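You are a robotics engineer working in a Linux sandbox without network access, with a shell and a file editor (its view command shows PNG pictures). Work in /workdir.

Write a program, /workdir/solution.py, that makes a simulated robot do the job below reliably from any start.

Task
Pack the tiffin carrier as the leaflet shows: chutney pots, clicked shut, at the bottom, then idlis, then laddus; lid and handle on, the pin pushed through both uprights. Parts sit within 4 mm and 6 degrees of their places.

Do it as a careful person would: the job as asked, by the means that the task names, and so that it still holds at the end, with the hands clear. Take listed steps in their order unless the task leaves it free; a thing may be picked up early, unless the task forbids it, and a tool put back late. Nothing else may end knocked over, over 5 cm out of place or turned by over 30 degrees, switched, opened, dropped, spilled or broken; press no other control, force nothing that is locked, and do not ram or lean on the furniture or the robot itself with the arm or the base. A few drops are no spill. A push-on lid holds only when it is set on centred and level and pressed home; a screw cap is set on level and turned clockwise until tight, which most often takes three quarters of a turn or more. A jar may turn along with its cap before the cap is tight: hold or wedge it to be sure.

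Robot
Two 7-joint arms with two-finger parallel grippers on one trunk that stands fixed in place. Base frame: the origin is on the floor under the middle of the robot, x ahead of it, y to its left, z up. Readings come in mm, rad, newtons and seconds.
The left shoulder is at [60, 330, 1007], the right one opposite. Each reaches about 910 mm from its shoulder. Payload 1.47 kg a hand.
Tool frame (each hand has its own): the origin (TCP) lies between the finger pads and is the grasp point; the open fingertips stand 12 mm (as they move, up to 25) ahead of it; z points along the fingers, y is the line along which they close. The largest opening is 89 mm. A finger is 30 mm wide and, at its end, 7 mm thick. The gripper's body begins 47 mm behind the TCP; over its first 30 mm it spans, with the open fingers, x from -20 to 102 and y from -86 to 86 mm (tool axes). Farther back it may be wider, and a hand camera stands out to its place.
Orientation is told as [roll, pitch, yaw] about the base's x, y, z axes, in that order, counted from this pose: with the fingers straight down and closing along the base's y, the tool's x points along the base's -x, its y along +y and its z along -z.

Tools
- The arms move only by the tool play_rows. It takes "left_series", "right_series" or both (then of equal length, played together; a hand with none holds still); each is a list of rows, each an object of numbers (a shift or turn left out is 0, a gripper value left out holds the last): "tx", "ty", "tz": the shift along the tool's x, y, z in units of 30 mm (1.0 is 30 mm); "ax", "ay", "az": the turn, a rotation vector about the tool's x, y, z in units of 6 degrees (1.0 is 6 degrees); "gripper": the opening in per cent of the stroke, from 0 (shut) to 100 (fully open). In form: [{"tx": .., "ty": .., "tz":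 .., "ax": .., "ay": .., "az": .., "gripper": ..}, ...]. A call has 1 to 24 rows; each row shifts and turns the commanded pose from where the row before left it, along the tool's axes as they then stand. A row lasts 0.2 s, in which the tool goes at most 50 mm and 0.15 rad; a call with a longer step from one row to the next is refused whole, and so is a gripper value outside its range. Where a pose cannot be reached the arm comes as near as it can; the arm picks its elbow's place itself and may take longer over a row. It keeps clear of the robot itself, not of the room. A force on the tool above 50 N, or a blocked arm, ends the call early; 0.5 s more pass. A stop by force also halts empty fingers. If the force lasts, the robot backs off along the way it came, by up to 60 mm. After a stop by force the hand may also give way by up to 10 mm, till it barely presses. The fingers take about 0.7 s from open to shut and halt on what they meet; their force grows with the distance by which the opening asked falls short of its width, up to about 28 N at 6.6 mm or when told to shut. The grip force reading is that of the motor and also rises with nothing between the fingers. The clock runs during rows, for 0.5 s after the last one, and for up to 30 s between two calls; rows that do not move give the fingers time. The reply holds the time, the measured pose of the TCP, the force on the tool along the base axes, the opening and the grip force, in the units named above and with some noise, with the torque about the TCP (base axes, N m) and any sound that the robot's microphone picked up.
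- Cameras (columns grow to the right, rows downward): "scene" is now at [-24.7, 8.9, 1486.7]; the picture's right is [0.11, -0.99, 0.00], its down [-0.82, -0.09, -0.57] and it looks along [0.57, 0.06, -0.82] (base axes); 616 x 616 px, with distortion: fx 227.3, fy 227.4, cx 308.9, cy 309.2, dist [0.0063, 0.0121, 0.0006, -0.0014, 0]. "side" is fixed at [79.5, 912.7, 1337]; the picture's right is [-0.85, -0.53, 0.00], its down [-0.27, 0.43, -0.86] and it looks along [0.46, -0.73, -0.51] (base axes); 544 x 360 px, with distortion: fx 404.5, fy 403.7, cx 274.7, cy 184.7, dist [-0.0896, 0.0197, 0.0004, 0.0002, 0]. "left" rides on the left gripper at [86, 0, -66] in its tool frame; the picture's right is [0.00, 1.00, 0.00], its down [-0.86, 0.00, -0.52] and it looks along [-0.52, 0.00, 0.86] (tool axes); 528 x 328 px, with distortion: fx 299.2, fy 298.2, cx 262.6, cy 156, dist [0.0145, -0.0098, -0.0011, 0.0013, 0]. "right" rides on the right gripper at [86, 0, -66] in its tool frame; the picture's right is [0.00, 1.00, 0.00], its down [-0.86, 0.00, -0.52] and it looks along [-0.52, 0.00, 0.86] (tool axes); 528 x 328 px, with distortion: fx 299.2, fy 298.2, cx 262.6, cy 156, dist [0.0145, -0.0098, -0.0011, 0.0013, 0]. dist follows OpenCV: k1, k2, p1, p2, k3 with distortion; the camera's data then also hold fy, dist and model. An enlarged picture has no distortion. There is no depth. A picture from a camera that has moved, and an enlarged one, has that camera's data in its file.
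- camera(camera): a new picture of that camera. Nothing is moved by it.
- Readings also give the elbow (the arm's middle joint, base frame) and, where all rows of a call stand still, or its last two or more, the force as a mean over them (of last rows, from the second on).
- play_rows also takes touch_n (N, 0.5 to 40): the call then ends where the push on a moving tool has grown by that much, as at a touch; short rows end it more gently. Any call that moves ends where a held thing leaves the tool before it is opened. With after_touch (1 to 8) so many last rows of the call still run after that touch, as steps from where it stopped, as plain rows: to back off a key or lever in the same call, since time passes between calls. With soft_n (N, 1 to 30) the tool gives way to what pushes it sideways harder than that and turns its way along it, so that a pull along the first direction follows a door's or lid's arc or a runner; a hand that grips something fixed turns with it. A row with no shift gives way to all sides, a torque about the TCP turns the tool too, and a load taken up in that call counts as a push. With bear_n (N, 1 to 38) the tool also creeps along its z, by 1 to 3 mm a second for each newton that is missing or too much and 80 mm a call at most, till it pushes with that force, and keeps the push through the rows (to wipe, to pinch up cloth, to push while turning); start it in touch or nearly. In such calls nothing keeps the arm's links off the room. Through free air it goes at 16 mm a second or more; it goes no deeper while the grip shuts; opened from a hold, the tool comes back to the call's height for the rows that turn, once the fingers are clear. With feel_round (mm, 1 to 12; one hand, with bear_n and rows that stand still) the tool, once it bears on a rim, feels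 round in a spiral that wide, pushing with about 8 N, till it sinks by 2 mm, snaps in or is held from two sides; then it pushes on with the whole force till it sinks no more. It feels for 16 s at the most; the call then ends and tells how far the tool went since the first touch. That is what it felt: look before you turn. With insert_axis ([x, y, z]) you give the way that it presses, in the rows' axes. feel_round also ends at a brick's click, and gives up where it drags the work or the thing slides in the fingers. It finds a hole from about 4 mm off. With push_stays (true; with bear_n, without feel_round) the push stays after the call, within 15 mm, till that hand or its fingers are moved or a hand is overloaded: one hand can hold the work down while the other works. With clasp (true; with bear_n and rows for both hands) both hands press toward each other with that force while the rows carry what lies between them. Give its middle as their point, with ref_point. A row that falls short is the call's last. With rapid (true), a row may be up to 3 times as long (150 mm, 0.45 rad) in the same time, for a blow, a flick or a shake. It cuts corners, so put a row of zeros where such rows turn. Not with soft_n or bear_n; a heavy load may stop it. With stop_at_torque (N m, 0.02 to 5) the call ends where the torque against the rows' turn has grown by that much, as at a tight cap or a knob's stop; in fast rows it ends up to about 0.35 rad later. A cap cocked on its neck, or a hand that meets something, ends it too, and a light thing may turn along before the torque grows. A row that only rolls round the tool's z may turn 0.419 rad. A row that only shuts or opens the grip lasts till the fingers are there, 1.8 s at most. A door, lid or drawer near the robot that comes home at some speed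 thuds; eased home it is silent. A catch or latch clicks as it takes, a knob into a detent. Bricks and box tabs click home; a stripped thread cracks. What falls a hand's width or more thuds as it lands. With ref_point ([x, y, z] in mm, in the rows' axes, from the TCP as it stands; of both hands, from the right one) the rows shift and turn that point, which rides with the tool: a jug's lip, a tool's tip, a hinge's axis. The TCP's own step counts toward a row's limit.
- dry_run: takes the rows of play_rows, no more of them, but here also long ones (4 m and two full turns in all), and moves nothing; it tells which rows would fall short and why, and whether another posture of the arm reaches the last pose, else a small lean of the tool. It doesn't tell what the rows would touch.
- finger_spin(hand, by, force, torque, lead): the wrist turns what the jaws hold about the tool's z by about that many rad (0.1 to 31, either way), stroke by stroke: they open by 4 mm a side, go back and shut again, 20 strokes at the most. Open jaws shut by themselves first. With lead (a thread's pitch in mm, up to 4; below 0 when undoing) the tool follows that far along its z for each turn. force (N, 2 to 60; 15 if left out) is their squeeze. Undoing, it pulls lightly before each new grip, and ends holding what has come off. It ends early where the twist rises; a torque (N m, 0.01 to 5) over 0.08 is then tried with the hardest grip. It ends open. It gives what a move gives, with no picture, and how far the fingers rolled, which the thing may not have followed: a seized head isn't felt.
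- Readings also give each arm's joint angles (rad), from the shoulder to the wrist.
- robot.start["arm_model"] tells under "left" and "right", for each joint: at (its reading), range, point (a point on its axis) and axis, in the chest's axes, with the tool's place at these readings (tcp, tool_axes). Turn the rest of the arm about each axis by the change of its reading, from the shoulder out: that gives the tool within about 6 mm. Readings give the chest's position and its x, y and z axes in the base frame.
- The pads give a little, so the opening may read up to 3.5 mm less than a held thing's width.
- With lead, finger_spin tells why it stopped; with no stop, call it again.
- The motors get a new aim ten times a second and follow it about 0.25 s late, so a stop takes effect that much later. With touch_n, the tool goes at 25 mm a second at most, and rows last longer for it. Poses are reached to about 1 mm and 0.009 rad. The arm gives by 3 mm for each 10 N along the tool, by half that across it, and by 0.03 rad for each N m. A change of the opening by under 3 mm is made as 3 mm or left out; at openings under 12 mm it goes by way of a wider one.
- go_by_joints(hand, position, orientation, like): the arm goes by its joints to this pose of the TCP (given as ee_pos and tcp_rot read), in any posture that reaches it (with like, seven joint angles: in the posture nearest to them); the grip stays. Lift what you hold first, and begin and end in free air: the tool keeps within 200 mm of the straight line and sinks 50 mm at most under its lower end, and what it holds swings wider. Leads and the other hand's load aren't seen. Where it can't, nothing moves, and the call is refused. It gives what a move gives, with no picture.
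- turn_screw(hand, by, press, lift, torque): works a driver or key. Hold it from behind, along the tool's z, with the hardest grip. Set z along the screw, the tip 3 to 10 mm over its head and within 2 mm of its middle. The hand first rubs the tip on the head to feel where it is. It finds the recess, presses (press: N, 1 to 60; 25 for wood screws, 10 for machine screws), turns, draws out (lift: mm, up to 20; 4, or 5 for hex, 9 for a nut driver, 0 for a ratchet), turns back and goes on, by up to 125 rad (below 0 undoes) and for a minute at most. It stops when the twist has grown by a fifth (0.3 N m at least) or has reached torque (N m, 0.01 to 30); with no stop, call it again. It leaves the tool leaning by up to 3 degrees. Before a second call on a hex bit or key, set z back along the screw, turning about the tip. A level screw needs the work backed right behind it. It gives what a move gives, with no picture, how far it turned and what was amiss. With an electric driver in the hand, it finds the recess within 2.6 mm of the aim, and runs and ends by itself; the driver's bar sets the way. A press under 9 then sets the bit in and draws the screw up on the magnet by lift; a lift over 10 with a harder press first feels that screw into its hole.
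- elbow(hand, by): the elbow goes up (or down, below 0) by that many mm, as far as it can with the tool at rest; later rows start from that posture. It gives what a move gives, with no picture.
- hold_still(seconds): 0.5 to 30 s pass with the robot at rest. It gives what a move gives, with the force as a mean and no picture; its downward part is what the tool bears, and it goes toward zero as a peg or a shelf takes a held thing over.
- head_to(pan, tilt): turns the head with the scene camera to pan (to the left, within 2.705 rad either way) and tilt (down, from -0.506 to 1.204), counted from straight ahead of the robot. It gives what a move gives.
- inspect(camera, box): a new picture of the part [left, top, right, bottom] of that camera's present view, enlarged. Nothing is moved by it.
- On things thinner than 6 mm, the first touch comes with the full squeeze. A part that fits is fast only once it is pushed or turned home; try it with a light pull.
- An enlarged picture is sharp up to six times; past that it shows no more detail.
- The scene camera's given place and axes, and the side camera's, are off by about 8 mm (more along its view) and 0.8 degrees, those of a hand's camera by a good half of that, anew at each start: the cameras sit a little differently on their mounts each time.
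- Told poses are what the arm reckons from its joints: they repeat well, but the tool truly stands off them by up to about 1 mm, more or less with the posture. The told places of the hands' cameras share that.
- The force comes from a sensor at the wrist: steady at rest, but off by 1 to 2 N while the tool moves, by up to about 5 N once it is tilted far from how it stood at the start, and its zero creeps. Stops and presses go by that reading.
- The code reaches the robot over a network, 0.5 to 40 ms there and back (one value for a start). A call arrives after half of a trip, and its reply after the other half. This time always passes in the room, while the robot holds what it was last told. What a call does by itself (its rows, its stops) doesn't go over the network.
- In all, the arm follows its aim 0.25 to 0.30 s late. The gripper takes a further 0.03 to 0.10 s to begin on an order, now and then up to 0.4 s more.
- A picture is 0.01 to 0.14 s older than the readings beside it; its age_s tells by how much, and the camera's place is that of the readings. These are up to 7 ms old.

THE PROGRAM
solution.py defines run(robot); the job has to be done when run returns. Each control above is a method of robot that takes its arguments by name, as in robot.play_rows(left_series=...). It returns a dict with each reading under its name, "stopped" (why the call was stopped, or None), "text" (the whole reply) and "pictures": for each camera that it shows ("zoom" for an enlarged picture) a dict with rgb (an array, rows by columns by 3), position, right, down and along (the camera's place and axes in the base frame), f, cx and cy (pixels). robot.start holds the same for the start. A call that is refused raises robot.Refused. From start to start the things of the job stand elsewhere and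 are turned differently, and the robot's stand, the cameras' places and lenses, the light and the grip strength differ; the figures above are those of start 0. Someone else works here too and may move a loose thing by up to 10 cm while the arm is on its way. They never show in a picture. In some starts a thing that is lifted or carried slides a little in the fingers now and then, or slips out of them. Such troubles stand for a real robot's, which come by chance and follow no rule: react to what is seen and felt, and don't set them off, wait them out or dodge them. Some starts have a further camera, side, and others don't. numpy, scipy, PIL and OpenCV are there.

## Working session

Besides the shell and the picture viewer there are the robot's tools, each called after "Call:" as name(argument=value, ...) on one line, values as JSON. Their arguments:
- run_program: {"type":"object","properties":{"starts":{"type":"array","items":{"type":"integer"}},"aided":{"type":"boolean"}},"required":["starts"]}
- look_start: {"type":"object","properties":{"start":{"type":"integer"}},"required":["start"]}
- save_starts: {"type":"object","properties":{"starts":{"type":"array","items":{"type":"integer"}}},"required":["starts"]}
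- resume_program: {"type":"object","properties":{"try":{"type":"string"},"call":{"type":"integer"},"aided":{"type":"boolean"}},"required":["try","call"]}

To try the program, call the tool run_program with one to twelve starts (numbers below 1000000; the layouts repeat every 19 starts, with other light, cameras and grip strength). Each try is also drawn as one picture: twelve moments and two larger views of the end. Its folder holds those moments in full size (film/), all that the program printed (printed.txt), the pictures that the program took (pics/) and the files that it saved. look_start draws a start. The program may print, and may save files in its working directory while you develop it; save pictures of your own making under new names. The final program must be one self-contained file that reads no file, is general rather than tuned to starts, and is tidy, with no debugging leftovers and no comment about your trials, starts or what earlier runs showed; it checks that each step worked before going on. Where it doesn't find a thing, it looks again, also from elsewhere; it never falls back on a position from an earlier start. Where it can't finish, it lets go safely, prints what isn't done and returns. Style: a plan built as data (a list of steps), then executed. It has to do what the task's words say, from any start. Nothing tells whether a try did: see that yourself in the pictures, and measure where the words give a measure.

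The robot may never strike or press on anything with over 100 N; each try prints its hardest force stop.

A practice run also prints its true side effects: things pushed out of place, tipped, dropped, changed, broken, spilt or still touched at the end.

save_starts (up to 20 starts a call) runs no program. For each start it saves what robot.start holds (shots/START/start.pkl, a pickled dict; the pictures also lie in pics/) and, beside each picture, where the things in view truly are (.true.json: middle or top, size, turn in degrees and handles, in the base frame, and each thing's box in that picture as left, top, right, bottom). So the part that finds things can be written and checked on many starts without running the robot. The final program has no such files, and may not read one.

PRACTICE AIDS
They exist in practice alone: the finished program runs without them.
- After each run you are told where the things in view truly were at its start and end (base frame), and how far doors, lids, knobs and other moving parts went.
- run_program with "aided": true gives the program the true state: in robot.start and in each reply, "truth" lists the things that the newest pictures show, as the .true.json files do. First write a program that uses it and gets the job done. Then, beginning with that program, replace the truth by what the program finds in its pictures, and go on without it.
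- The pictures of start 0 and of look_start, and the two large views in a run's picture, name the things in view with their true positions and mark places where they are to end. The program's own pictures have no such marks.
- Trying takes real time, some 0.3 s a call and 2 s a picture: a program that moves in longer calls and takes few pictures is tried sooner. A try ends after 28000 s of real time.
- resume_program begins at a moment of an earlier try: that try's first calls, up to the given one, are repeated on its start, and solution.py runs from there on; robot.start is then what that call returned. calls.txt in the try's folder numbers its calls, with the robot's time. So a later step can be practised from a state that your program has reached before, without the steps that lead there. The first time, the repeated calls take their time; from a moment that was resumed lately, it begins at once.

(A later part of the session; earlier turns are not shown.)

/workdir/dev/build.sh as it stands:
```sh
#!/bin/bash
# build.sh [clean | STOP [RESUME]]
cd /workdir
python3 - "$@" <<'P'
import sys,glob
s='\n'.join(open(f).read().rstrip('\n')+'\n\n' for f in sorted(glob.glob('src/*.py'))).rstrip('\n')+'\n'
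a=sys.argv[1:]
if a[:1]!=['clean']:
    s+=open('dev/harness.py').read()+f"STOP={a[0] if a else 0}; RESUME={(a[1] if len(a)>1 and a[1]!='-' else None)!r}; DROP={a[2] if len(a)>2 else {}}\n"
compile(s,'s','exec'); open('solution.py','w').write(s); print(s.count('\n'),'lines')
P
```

```bash
cd /workdir; cat src/g_job.py
```

```text
# ---------------------------------------------------------------- the job

ATTEMPTS = 8
CROSS = np.array([[0, 0, 0], [1, 0, 0], [-1, 0, 0], [0, 1, 0], [0, -1, 0]])
NUDGES = {"cap": 1.2 * CROSS, "tin": 1.6 * CROSS, "lid": 1.6 * CROSS, "handle": 1.4 * CROSS}    # tries round the aim
DOWN = {"pot": 3.0, "cap": 3.0, "tin": 2.1, "lid": 2.1, "handle": 9.0}      # a load that stops higher than this has caught on something
PIN_STANDOFF = 12.0                            # of its tip from the first upright, while it is lined up
PIN_PITCHES = (0.0, 0.0, -0.9, 0.9)            # tries with its tip a little higher and lower
CARRIER_TOP = block([-85, -60, 130], [180, 60, 190], 60)


@dataclass
class Load:
    """A thing in a hand."""
    arm: Arm
    thing: Thing
    inside: Pose                               # the thing in the tool frame
    droop: float = 0.0                         # how much lower it may hang by now

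    @property
    def points(self):
        return self.inside(np.vstack(SOLIDS[self.thing.kind])[::5]) + [0, 0, self.droop]


class Job:
    """The robot at its table. The public methods are the actions of the plan."""

    def __init__(self, robot):
        readings = dict(robot.start)
        self.arms = [Arm(robot, readings, side) for side in ("left", "right")]
        self.eyes, self.world, self.load = Eyes(robot), None, None
        self.tries = collections.Counter()     # how often each step has been begun
        self.poses = collections.defaultdict(list)                  # the tool poses at which each step has been tried
        self.placed = {}                       # for each step, the thing that was let go at its place
        self.done = set()
        self.lost_at = None                    # where a thing last slipped from the fingers

    # ---- moving about

    def _load_of(self, arm):
        return self.load.points if self.load and self.load.arm is arm else None

    def _fly(self, arm, goal, opening=None):
        """Goes up, across over everything, and down to a pose."""
        world = self.world
        here, there = (arm.within_reach(max(pose, cruising(world, pose, self._load_of(arm)), key=lambda p: p.p[2]))
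                       for pose in (arm.aim, goal))
        arm.drive(arm.reachable_route(here))
        arm.roam(off_wall(world, arm, here), off_wall(world, arm, there), opening=opening)
        arm.roam(there, goal)

    def _park(self, arm):
        home = np.array([380.0, np.sign(arm.shoulder[1]) * 340.0, 1200.0])
        if np.linalg.norm(arm.pose.p - home) < 30.0:
            return
        if self.world is None and abs(arm.aim.p[1]) > 450.0:
            arm.swing_up(home[2] + 60.0)       # the hand may hang over the wall beside the table, or behind it
        goal = tool_pose(home, 120.0 if arm.twist(arm.pose) < 0 else 240.0)
        if self.world:
            self._fly(arm, goal)
        else:
            arm.roam(goal)

    def _travel(self, arm, goal, opening=None):
        """Goes to a pose, with the other arm out of the way."""
        for other in self.arms:
            if other is not arm:
                self._park(other)
        if apart(arm.aim.p, goal.p) < 12.0 and arm.aim.angle_to(goal) < 8.0:
            arm.go(goal, opening=opening)
        else:
            self._fly(arm, goal, opening)

    def _hover(self, arm, tool, higher=0.0, opening=None):
        """Goes to the height of passage over a tool pose."""
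        self._travel(arm, arm.within_reach(cruising(self.world, tool, self._load_of(arm)).raised(higher)), opening)

    def clear_hands(self, _step=None):
        for arm in self.arms[::-1]:
            self._park(arm)

    # ---- looking

    def look_at_table(self, step):
        """Calibrates the cameras and finds the things."""
        self.world = None
        self.eyes.mounting.clear()
        self.clear_hands()
        tiles = [self.eyes.by_head(strip) for strip in TABLE_STRIPS]
        self.eyes.learn_tint("scene", tiles)
        front, right = table_top(tiles, TABLE_HEIGHT)[:, :2].min(0)
        self.arms[1].ledge = np.array([right, TABLE_HEIGHT + WALL_HEIGHT])
        middle = np.array([np.clip(front + 170.0, 430.0, 530.0) + 25.0 * ((self.tries[step] - 1) % 3), 60.0, TABLE_HEIGHT])
        views, heights = [], []
        for arm in self.arms:
            seen, height = self.eyes.calibrate(arm, middle + [0, np.sign(arm.shoulder[1]) * 235.0, 0])
            views, heights = views + seen[::2], heights + [height]
            self._park(arm)
        middle[2] = np.mean(heights)
        self.eyes.mounting["scene"] = calibrate_head(tiles, views, middle)
        self.world = World(table_top(tiles, middle[2]))
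        self.world.take_in(tiles)
        self._look_around(*self.world.missing)
        if not self.world.packed("frame"):
            raise Trouble("the frame was not found")

    def _look_around(self, *kinds):
        """Looks for missing things with the hand cameras, all over the table."""
        world = self.world
        front, right = world.top[:, :2].min(0)
        for x, y in ((330, 120), (330, 450), (130, 450), (130, 120), (130, -100), (130, right + 220), (330, right + 220), (330, -100)):
            if any(world.missing[kind] for kind in kinds):
                for arm, pose in vantages(world, [self.arms[int(y < 0)]], [front + x, y, world.z], 380.0, leans=(20, 0))[:1]:
                    self._travel(arm, pose, STROKE)
                    world.take_in([self.eyes.by_hand(arm)])

    def _survey(self):
        """Finds the carrier and all loose things anew, from the head."""
        self.clear_hands()
        world, tiles = self.world, [self.eyes.by_head(strip) for strip in TABLE_STRIPS]
        frame, world.things = world.frame, world.loose("leaflet") + world.packed()
        if not world.measure_carrier(tiles, 9.0):
            if world.packed("tin"):
                world.measure_carrier(tiles, 110.0, 45.0)
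            else:
                world.things.remove(frame)     # the bare frame is told from the lid and the tins by the scan
        world.take_in(tiles)
        if not world.packed():
            world.things.append(frame)
        self._face_frame()

    def _face_frame(self):
        """The frame looks the same from both ends; its x is taken to point to the side of the pin's knob."""
        frame = self.world.frame
        if not self.world.packed("pot") and abs(wrap(frame.pose.yaw - CARRIER_YAW)) > 90.0:
            frame.pose = frame.pose * standing([0, 0, 0], 180.0)

    def _picture(self, arm, clouds, margin):
        """A hand camera's picture of these solids, with the hand's load left out."""
        view = self.eyes.by_hand(arm, surround(clouds, margin))
        if self._load_of(arm) is not None:
            view.hide([(view.tool * self.load.inside)(cloud) for cloud in SOLIDS[self.load.thing.kind]], 1.5)
        return view

    def _look_at_carrier(self, arm, reach=7.0, turn=4.0):
        """Measures the carrier from where the hand is. Returns the picture."""
        world = self.world
        clouds = [world.tier.pose(circle(TIN_OUTER, TIN_HEIGHT if world.tier.kind == "tin" else 4.0, 1.0))]
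        if arm.pose.p[2] > world.skyline:
            clouds.append(world.frame.pose(block([-64, -8, 170], [64, 8, 180])))
        view = self._picture(arm, clouds, reach)
        if not world.measure_carrier([view], reach, turn):
            raise Trouble("the carrier is not where it was")
        return view

    def _overlook(self, step):
        """Measures the carrier from above, from another side at each try of the step. Returns the picture."""
        choice = vantages(self.world, self.arms, self.world.frame.pose.p + 120.0 * UP, 260.0)
        arm, pose = choice[2 * (self.tries[step] - 1) % max(len(choice), 1)]
        self._travel(arm, pose, STROKE)
        return self._look_at_carrier(arm)

    def _find(self, arm, thing, reach=8.0, turn=6.0, needed=0.3):
        """Measures a thing from where the hand is. Returns whether it was there."""
        return self.world.find(self._picture(arm, thing.solids, reach + 6.0), thing, reach, turn, needed)

    def _measure_load(self):
        """Checks that the load is still held, and looks how a hard one sits in the fingers. Returns whether it slid."""
        load = self.load
        kind, grip = load.thing.kind, GRIPS[load.thing.kind]
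        if not self._holding():
            raise Trouble(f"the {kind} slipped from the fingers")
        if kind in FOOD:
            return False
        view = self.eyes.by_hand(load.arm, surround([load.arm.pose(load.points)], 6.0))
        pivot = standing(view.tool([0, 0, tip_ahead(grip.width) - grip.tips]), tool_angles(view.tool)[0])
        pose, sureness = in_fingers(view, kind, view.tool * load.inside, pivot)
        if sureness < 0.22:
            raise Trouble(f"the {kind} is not in the fingers as it should be")
        before, load.inside = load.inside, view.tool.inverse() * pose
        return load.inside.p[2] - before.p[2] > 2.0 or load.inside.angle_to(before) > 3.0

    # ---- taking and giving

    def _close(self, arm, kind):
        """Shuts the fingers on a thing: fully on a hard one, and on food till they just hold it."""
        width = GRIPS[kind].width
        if kind not in FOOD:
            arm.grip(0.0, wait=1)
            if abs(arm.width - width) > (2.0 if kind == "frame" else 3.5):
                raise Trouble(f"the fingers did not close on the {kind}")
            return
        asked = width - 2.0
        for _ in range(8):
            arm.grip(asked, wait=3)
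            squeeze = self._steady_squeeze(arm)
            if squeeze > (0.6 if arm.width - asked > 0.8 else 1.05):       # jaws that fall short by a millimetre press hard
                return
            asked -= np.clip(1.0 - squeeze / 1.6, 0.35, 1.0)
            arm.grip(asked + 9.0)              # the fingers make no step as small as that
        raise Trouble(f"the fingers did not find the {kind}")

    @staticmethod
    def _steady_squeeze(arm):
        """The grip force, once two readings agree."""
        readings = []
        while len(readings) < 2 or (abs(readings[-1] - readings[-2]) > 0.6 and len(readings) < 5):
            arm.rest()
            readings.append(arm.squeeze)
        return np.mean(readings[-2:])

    def _holding(self):
        arm, kind = self.load.arm, self.load.thing.kind
        if kind in FOOD:
            return arm.squeeze > 0.6 or self._steady_squeeze(arm) > 0.3
        return arm.squeeze > 0.5 and arm.width > GRIPS[kind].width - 4.0

    def _grasp(self, move, look=True):
        arm, thing = move.arm, move.thing
        self._travel(arm, (thing.pose * move.grasp).raised(LIFT), move.opening)
        if look and not self._find(arm, thing):
            raise Trouble(f"the {thing.kind} is not where it was")
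        goal = thing.pose * move.grasp
        if arm.feel(goal, via=[goal.raised(LIFT - 8.0)]) > 2.5:
            raise Trouble(f"the fingers met something on their way to the {thing.kind}")
        self._close(arm, thing.kind)
        inside = arm.pose.inverse() * thing.pose
        inside.p[1] = move.grasp.inverse().p[1]                  # the fingers have centred it
        self.load, thing.packed = Load(arm, thing, inside), thing.packed and thing.kind in SMALL

    def _pick(self, move):
        self._grasp(move)
        move.arm.go(move.arm.aim.raised(LIFT), speed=120.0)
        if not self._holding():
            raise Trouble(f"the {move.thing.kind} slipped from the fingers")

    def _let_go(self, height):
        """Lets go of the load, which rests at that height, and lifts the hand off."""
        load, self.load = self.load, None
        pose, load.thing.packed = load.arm.pose * load.inside, load.thing in self.placed.values()
        self.world.note(load.thing, standing([*pose.p[:2], height], pose.yaw))
        load.arm.grip(load.arm.width + GRIPS[load.thing.kind].release, wait=1)
        load.arm.go(load.arm.within_reach(load.arm.aim.raised(LIFT)), speed=120.0)

    def _set_down(self, place):
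        """Sets the load down at a place where it can stand."""
        arm, soft = self.load.arm, self.load.thing.kind in FOOD
        goal = place * self.load.inside.inverse()
        self._travel(arm, goal.raised(LIFT))
        arm.feel(goal, 2.5 if soft else 4.0, beyond=0.0 if soft else 3.0)
        self._let_go(place.p[2])

    def _transfer(self, move):
        self._pick(move)
        self._set_down(move.place * move.spin)

    def _fetch(self, thing, plan):
        """Brings a thing to a free spot at which plan(thing) finds a way on. Returns that way, or None."""
        for place in free_spots(self.world, self.arms, thing)[:12:3]:
            move = plan_move(self.world, self.arms, thing, place)
            if move and plan(Thing(thing.kind, place * move.spin)):
                self._transfer(move)
                return plan(thing)
        return None

    def _topple(self, toppling):
        """Bears on the plate of a fallen handle and draws it over, which swings the bar up."""
        arm, start, goal = toppling
        self._travel(arm, start.raised(LIFT), 0.0)
        if abs(short := arm.feel(start, beyond=4.0)) > 3.0:
            raise Trouble("the fingers did not find the edge of the handle's plate")
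        arm.follow([start.toward(goal, share).raised(short) for share in np.clip(np.arange(-4, 20) / 12, 0, 1)], bear_n=8.0)
        arm.go(arm.aim.raised(LIFT), speed=60.0)

    def _right(self, thing):
        """Turns a thing that has fallen over a quarter turn nearer to upright, if a closer look bears it out."""
        along = thing.pose.yaw + np.array([-30, 0, 30, 150, 180, 210])
        for arm, pose in vantages(self.world, self.arms, thing.pose.p, 380.0, along, (0,))[:1]:
            self._travel(arm, pose, STROKE)
            if not self._find(arm, thing, 10.0, 180.0, needed=0.5):
                return self.world.things.remove(thing)
        planner, action = (plan_toppling, self._topple) if thing.kind == "tipped handle" else (plan_tipping, self._transfer)
        plan = functools.partial(planner, self.world, self.arms)
        if not (way := plan(thing) or self._fetch(thing, plan)):
            raise Trouble(f"no hand can stand up the {thing.kind}")
        action(way)
        self._survey()

    def empty_hands(self):
        """Lifts the hands out of where they are, and puts back what they hold."""
        for arm in self.arms:
            arm.aim = arm.pose
            if self.world and self.world.packed() and arm.aim.p[2] < self.world.skyline + 20.0:
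                if self._load_of(arm) is None and arm.squeeze > 0.5:
                    arm.grip(arm.width + 6.0, wait=1)
                arm.follow(arm.route(arm.within_reach(arm.aim.raised(30.0)), speed=80.0))
        if self.load and self._holding():
            self.load.droop = 10.0 if self.load.thing.kind in SMALL else 45.0
            self._set_down(self.load.thing.pose)
        elif self.load:
            self.lost_at = self.load.arm.pose(self.load.inside.p)
< truncated lines 302-396 >
...ere it rests too high. Returns whether it is down."""
        arm, seat, via = move.arm, self._aim(step, move), []
        if step.kind in SMALL:
            inward, clear = self.world.inward(step.kind, self.world.seat(step)), SOLIDS[step.kind][0][:, 2].max() + 3.0
            arm.settle(seat.raised(LIFT - 5.0).shifted(inward))
            via = [seat.raised(clear + 4.0).shifted(inward), seat.raised(clear)]
        if step.kind in FOOD:                  # it may hang a little lower in the light grip
            return arm.feel(seat.raised(0.5), 2.5, via=via) < 6.5
        for nudge in NUDGES.get(step.kind, CROSS[:1]):
            goal = seat.shifted(turned(tool_angles(seat)[0]) @ nudge)
            if not via:
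                arm.settle(goal.raised(arm.aim.p[2] - goal.p[2]))
            short, via = arm.feel(goal, beyond=6.0, via=via), []
            if short < DOWN[step.kind] or (step.kind in SMALL and short > 9.0):
                return short < DOWN[step.kind]
            arm.go(arm.aim.raised(6.0), speed=60.0)
        return False

    def _release(self, step):
        """Lets go of the load at the step's place."""
        self.placed[step] = self.load.thing
        self._let_go(self.world.seat(step).p[2])

    def _click_on(self, step):
        """Presses the held cap home on its pot. If it does not click in the grip, the shut fingers press on its top."""
        arm, cap = self.load.arm, self.load.thing
        arm.press(20.0)
        self._release(step)
        if arm.snapped:
            return
        yaw, lean, _ = tool_angles(arm.aim)
        tool = tool_pose(cap.pose([0, 0, CAP_HEIGHT]), yaw, lean) * Pose([0.6 * lean, 0, -tip_ahead(0.0)])
        self._travel(arm, tool.raised(LIFT), 0.0)
        if -5.0 < arm.feel(tool, beyond=6.0) < 3.5:
            arm.press(28.0)
        arm.go(arm.aim.raised(LIFT), speed=120.0)

    def _forget(self, step):
        """Notes that a step's thing is not in the carrier after all."""
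        thing = self.placed.pop(step)
        self.world.things = [other for other in self.world.things if other is not thing]

    def _bring(self, step):
        """Takes a thing to the step's place; a cap is clicked shut there."""
        world, move = self.world, self._choose(step, self.arms)
        arm = move.arm
        if step.kind not in SMALL:
            self._hover(arm, world.seat(step) * move.spin * move.grasp, 25.0, 60.0)
            self._look_at_carrier(arm)
        self._pick(move)
        arm.snapped = False
        for _ in range(2):
            self._hover(arm, self._aim(step, move))
            self._sight(step, move)
            if step.kind in SMALL:
                self._travel(arm, self._aim(step, move).raised(LIFT))
                self._sight(step, move)
            if self._lower(step, move):
                break
        else:
            raise Trouble(f"the {step.kind} does not go down into its place")
        if step.kind == "cap" and not (pot := world.pot_at(world.seat(step))).shut:
            try:
                self._click_on(step)
            finally:
                pot.shut = arm.snapped
        else:
            self._release(step)

    def _near_seat(self, step):
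        """Whether a step's thing is near enough to its place; later tries may use up more of the 4 mm."""
        pose, seat = self.placed[step].pose, self.world.seat(step)
        askew = 0.0 if step.kind in ROUND else abs(wrap(pose.yaw - seat.yaw, 180))
        return apart(pose.p, seat.p) < min(2.75 + 0.25 * self.tries[step], 3.9) and askew < 5.0

    def _in_place(self, step):
        """Looks whether the step's thing sits in its place. Its neighbours' steps are undone where they do not."""
        world, thing, view = self.world, self.placed[step], self._overlook(step)
        for other, neighbour in self.placed.items():
            if other is not step and neighbour in world.contents and world.find(view, neighbour, needed=0.45):
                if not self._near_seat(other):
                    self.done.discard(other)
        if thing is world.tier:
            if step.kind == "tin":
                world.measure_lugs(view)
        elif not (world.find(view, thing) or step.kind in SMALL and world.find(view, thing, reach=None)):
            if step.kind in SMALL or not thing.packed:
                self._forget(step)
            return False
        thing.checked = self._near_seat(step) and (step.kind != "cap" or world.pot_at(world.seat(step)).shut)
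        return thing.checked

    def pack(self, step):
        """Sees to it that a thing sits in its place in the carrier."""
        world = self.world
        if step.kind in SMALL and step not in self.placed and self.tries[step] > 1 and world.missing[step.kind]:
            self.placed[step] = Thing(step.kind, world.seat(step), packed=True)        # it may have fallen into the tin
            world.things.append(self.placed[step])
        if step in self.placed and self._in_place(step):
            return
        if step.kind in SMALL or step not in self.placed or self.tries[step] > 2:      # a large part first gets another look
            self._bring(step)
            if self._in_place(step):
                return
        raise Trouble(f"the {step.kind} is not seen to sit in its place")

    # ---- the pin

    def _watch(self, from_above):
        """A picture of the carrier's top, from the left hand or else from the head; the carrier is measured in it."""
        world, (watcher, holder) = self.world, self.arms
        hand = [holder.pose(block(*corners, 8.0)) for corners in hand_boxes(round(holder.width))]
        frame, top = world.frame.pose, world.frame.pose(CARRIER_TOP)
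        if from_above:
            target = frame([40, 0, HOLE_HEIGHT])
            choice = [pose for _, pose in vantages(world, [watcher], target, 300.0, range(60, 241, 20), (30, 15))
                      if clearance(pose, hand_boxes(STROKE), np.vstack(hand)) > 15.0]
            if not choice:
                raise Trouble("the left hand finds no place to watch the pin from")
            self._fly(watcher, min(choice, key=lambda pose: apart(pose(LENS.p), target) // 40.0), STROKE)
            view = self.eyes.by_hand(watcher, top)
        self._park(watcher)
        view = (view if from_above else self.eyes.by_head(top)).without(hand)
        if not world.measure_carrier([view], 8.0):
            raise Trouble("the carrier is not where it was")
        return view

    def _measure_pin(self):
        """Checks from the side that the pin has not tipped in the fingers, and measures from above how it lies in them."""
        load, view = self.load, self._watch(from_above=False)
        if not self._holding():
            raise Trouble("the pin slipped from the fingers")
        tool, pin = load.arm.pose, load.arm.pose * load.inside
        pins = [Pose(tool.p, pin.R @ turned(pitch=pitch) @ pin.R.T) * pin.shifted(-tool.p) for pitch in np.arange(-12, 12.1, 0.75)]
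        level, tipped = (fit([view], shaft_outline, pose, (0, 0, 3, 0, 1, 0))
                         for pose in (pin, search(view, shaft_outline, pins, square(6.0, 1.5, [UP]))))
        if tipped[0].angle_to(pin) > 3.0 and tipped[1] > level[1] + 0.15:
            load.inside = tool.inverse() * tipped[0]
            raise Trouble("the pin has tipped in the fingers")
        view = self._watch(from_above=True)
        pin = search(view, shaft_outline, spun(pin, 3.0, 0.5), square(3.0, 0.75, [pin.R[:, 1]]), 0.75)
        pin, support, _ = fit([view], pin_outline, pin, (0.3, 2, 0, 0, 0, 2), 1.5)
        if support < 0.25:
            raise Trouble("the pin is not seen clearly")
        load.inside = tool.inverse() * pin

    def _examine(self, pin):
        """Measures a pin that may have left its rest, from beside it and from above."""
        def steepness(choice):
            _, y, z = (pin.pose.inverse() * choice[1])(LENS.p)
            return np.degrees(np.arctan2(z, abs(y)))

        views = []
        for slope in (45.0, 90.0):
            choice = vantages(self.world, self.arms, pin.pose([60, 0, 0]), 420.0, leans=(-15, 0, 15))
            arm, pose = min(choice, key=lambda entry: abs(steepness(entry) - slope) // 8.0)
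            self._travel(arm, pose, STROKE)
            views.append(self._picture(arm, pin.solids, 20.0))
        pin.pose = lying_pin(*views, pin.pose)

    @staticmethod
    def _thread(arm, start, goal, depths, free):
        """Slides the pin gently by these depths, giving way where a hole presses on it. Returns whether it arrived."""
        length, along = np.linalg.norm(goal.p - start.p), unit(goal.p - start.p)
        way, stops = [start.toward(goal, depth / length) for depth in [*depths[depths < length], length]], [-np.inf] * 2
        for _ in range(8):
            if not arm.follow([pose for pose in way if (pose.p - arm.pose.p) @ along > 0.5], touch_n=2.5):
                return True
            force = arm.rest() - free
            aside = force - (force @ along) * along
            stops.append(arm.pose.p @ along)
            if -force @ along > 2.0 + 0.5 * np.linalg.norm(aside) or stops[-1] < stops[-3] + 2.0:
                break
            way = [pose.shifted(0.5 * aside) for pose in way]
            arm.go(arm.aim.shifted(0.5 * aside), speed=30.0)
        return False

    def _push_through(self, arm, start, goal):
        """Pushes the pin to its goal, or draws it back if it meets something. Returns whether it is in the uprights."""
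        free, depths = arm.rest(), np.arange(0, 2 * PIN_TIP, 1.5)
        near_hole = np.abs(depths[:, None] - PIN_STANDOFF - [0.0, 2 * UPRIGHT]).min(1) < 7.0
        with contextlib.suppress(*FAULTS):
            if self._thread(arm, start, goal, depths[near_hole | (depths % 4.5 == 0)], free):
                self._watch(from_above=False)
                return True
        back = unit(start.p - goal.p)
        return not self._thread(arm, arm.aim, arm.aim.shifted(back * (0.1 + (start.p - arm.aim.p) @ back)), depths[::3], free)

    def _insert(self, step):
        """Takes the pin with the right hand and pushes it through, under the eye of the left."""
        def tool(offset):
            return self.world.seat(step) * offset * self.load.inside.inverse()

        arm, drawn = self.arms[1], Pose([step.spot.p[0] - PIN_TIP - UPRIGHT - PIN_STANDOFF, 0, 0])
        if self.tries[step] > 1:
            self._examine(self._candidates(step)[0])
        self._pick(self._choose(step, [arm]))
        self._hover(arm, tool(drawn), 25.0)
        self._watch(from_above=False)
        self._travel(arm, tool(drawn))
        for pitch in PIN_PITCHES:
            self._measure_pin()
            start = tool(drawn * Pose([0, 0, 0], turned(pitch=pitch)))
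            lined_up = np.linalg.norm(start.p - arm.pose.p) < 5.0 and start.angle_to(arm.pose) < 3.0
            arm.settle(start)
            if lined_up and self._push_through(arm, start, tool(Pose([0, 0, 0]))):
                return self._release(step)
        raise Trouble("the pin does not go through the uprights")

    def _slide_pin(self, step):
        """Takes the pin that is in the uprights by its knob again, and slides it to its place."""
        arm, seat = self.arms[1], self.world.seat(step)
        move = self._choose(step, [arm])
        way = seat.R[:, 0] * ((seat.p - move.thing.pose.p) @ seat.R[:, 0])
        self._grasp(move, look=False)
        try:
            arm.feel(arm.aim.shifted(way), 3.0)
        finally:
            self._release(step)

    def _pin_in_place(self, step):
        """Looks how deep the pin sits in the uprights. If it is not seen there, it is taken to have fallen out."""
        self._park(self.arms[1])
        view = self._watch(from_above=True).without(solids_of(self.world.packed("handle"))[1:2])
        seat, pin = self.world.seat(step), self.placed[step]
        pose = seat * Pose(seat.inverse()(pin.pose.p) * [1, 0, 0])
        pose = search(view, pin_outline, [pose], square(20.0, 1.5, [seat.R[:, 0]]))
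        pin.pose, support, _ = fit([view], pin_outline, pose, (5, 1, 0, 0, 0, 0.5))
        if support < 0.3:
            self._forget(step)
            raise Trouble("the pin is not seen in the uprights")
        return self._near_seat(step)

    def lock(self, step):
        """Sees to it that the pin is through both uprights."""
        if step not in self.placed:
            self._insert(step)
        if self._pin_in_place(step):
            return
        self._slide_pin(step)
        if not self._pin_in_place(step):
            raise Trouble("the pin is not seen to sit in its place")


# ---------------------------------------------------------------- the plan

@dataclass(frozen=True, eq=False)
class Step:
    name: str
    action: object
    kind: str = None
    spot: Pose = None                          # the thing's place in the frame


def tin(level):
    return Step(f"put tin {level + 1} in the frame", Job.pack, "tin", Pose([0, 0, FRAME_FLOOR + level * TIN_PITCH]))


def three(verb, kind, level, radius, over_floor=0.0):
    height = FRAME_FLOOR + level * TIN_PITCH + TIN_FLOOR + over_floor
    return [Step(f"{verb} {kind} {number}", Job.pack, kind, standing(radius * heading(azimuth) + height * UP, azimuth))
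            for number, azimuth in enumerate((210, 90, 330), 1)]


PLAN = [
    Step("look at the table", Job.look_at_table),
    Step("stand the frame within reach", Job.stand_carrier),
    tin(0),
    *three("pack", "pot", 0, 29.6),
    *three("click on", "cap", 0, 29.6, POT_HEIGHT - 5.0),
    Step("stand the carrier within reach of the tray", Job.stand_carrier),
    tin(1),
    *three("pack", "idli", 1, 29.3),
    tin(2),
    *three("pack", "laddu", 2, 24.0),
    Step("put the lid on", Job.pack, "lid", Pose([0, 0, 135.0])),
    Step("put the handle on", Job.pack, "handle", Pose([0, 0, 154.0])),
    Step("push the pin through", Job.lock, "pin", standing([82.2, 0, HOLE_HEIGHT], 180.0)),
    Step("clear the hands", Job.clear_hands),
]


def attempt(job, step, after_trouble):
    """Tries a step once. Returns whether it is done."""
    job.tries[step] += 1
    try:
        if after_trouble:
            job.recover()
        step.action(job, step)
    except FAULTS as fault:
        print(f"{step.name}: {fault}")
        return False
    job.done.add(step)
    return True


def carry_out(job, plan):
    """Works on the first step that is not done, till none is left or one has failed too often. Returns those left."""
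    well = True
    while (left := [step for step in plan if step not in job.done]) and job.tries[left[0]] < ATTEMPTS:
        well = attempt(job, left[0], after_trouble=not well)
    return left


def run(robot):
    job = Job(robot)
    left = carry_out(job, PLAN)
    if not left:
        print("The carrier is packed.")
        return
    for action in (job.empty_hands, job.clear_hands):
        with contextlib.suppress(*FAULTS):
            action()
    print("Not done:", "; ".join(step.name for step in left))
```

```bash
cd /workdir; dev/build.sh 0
```

```text
2558 lines
```

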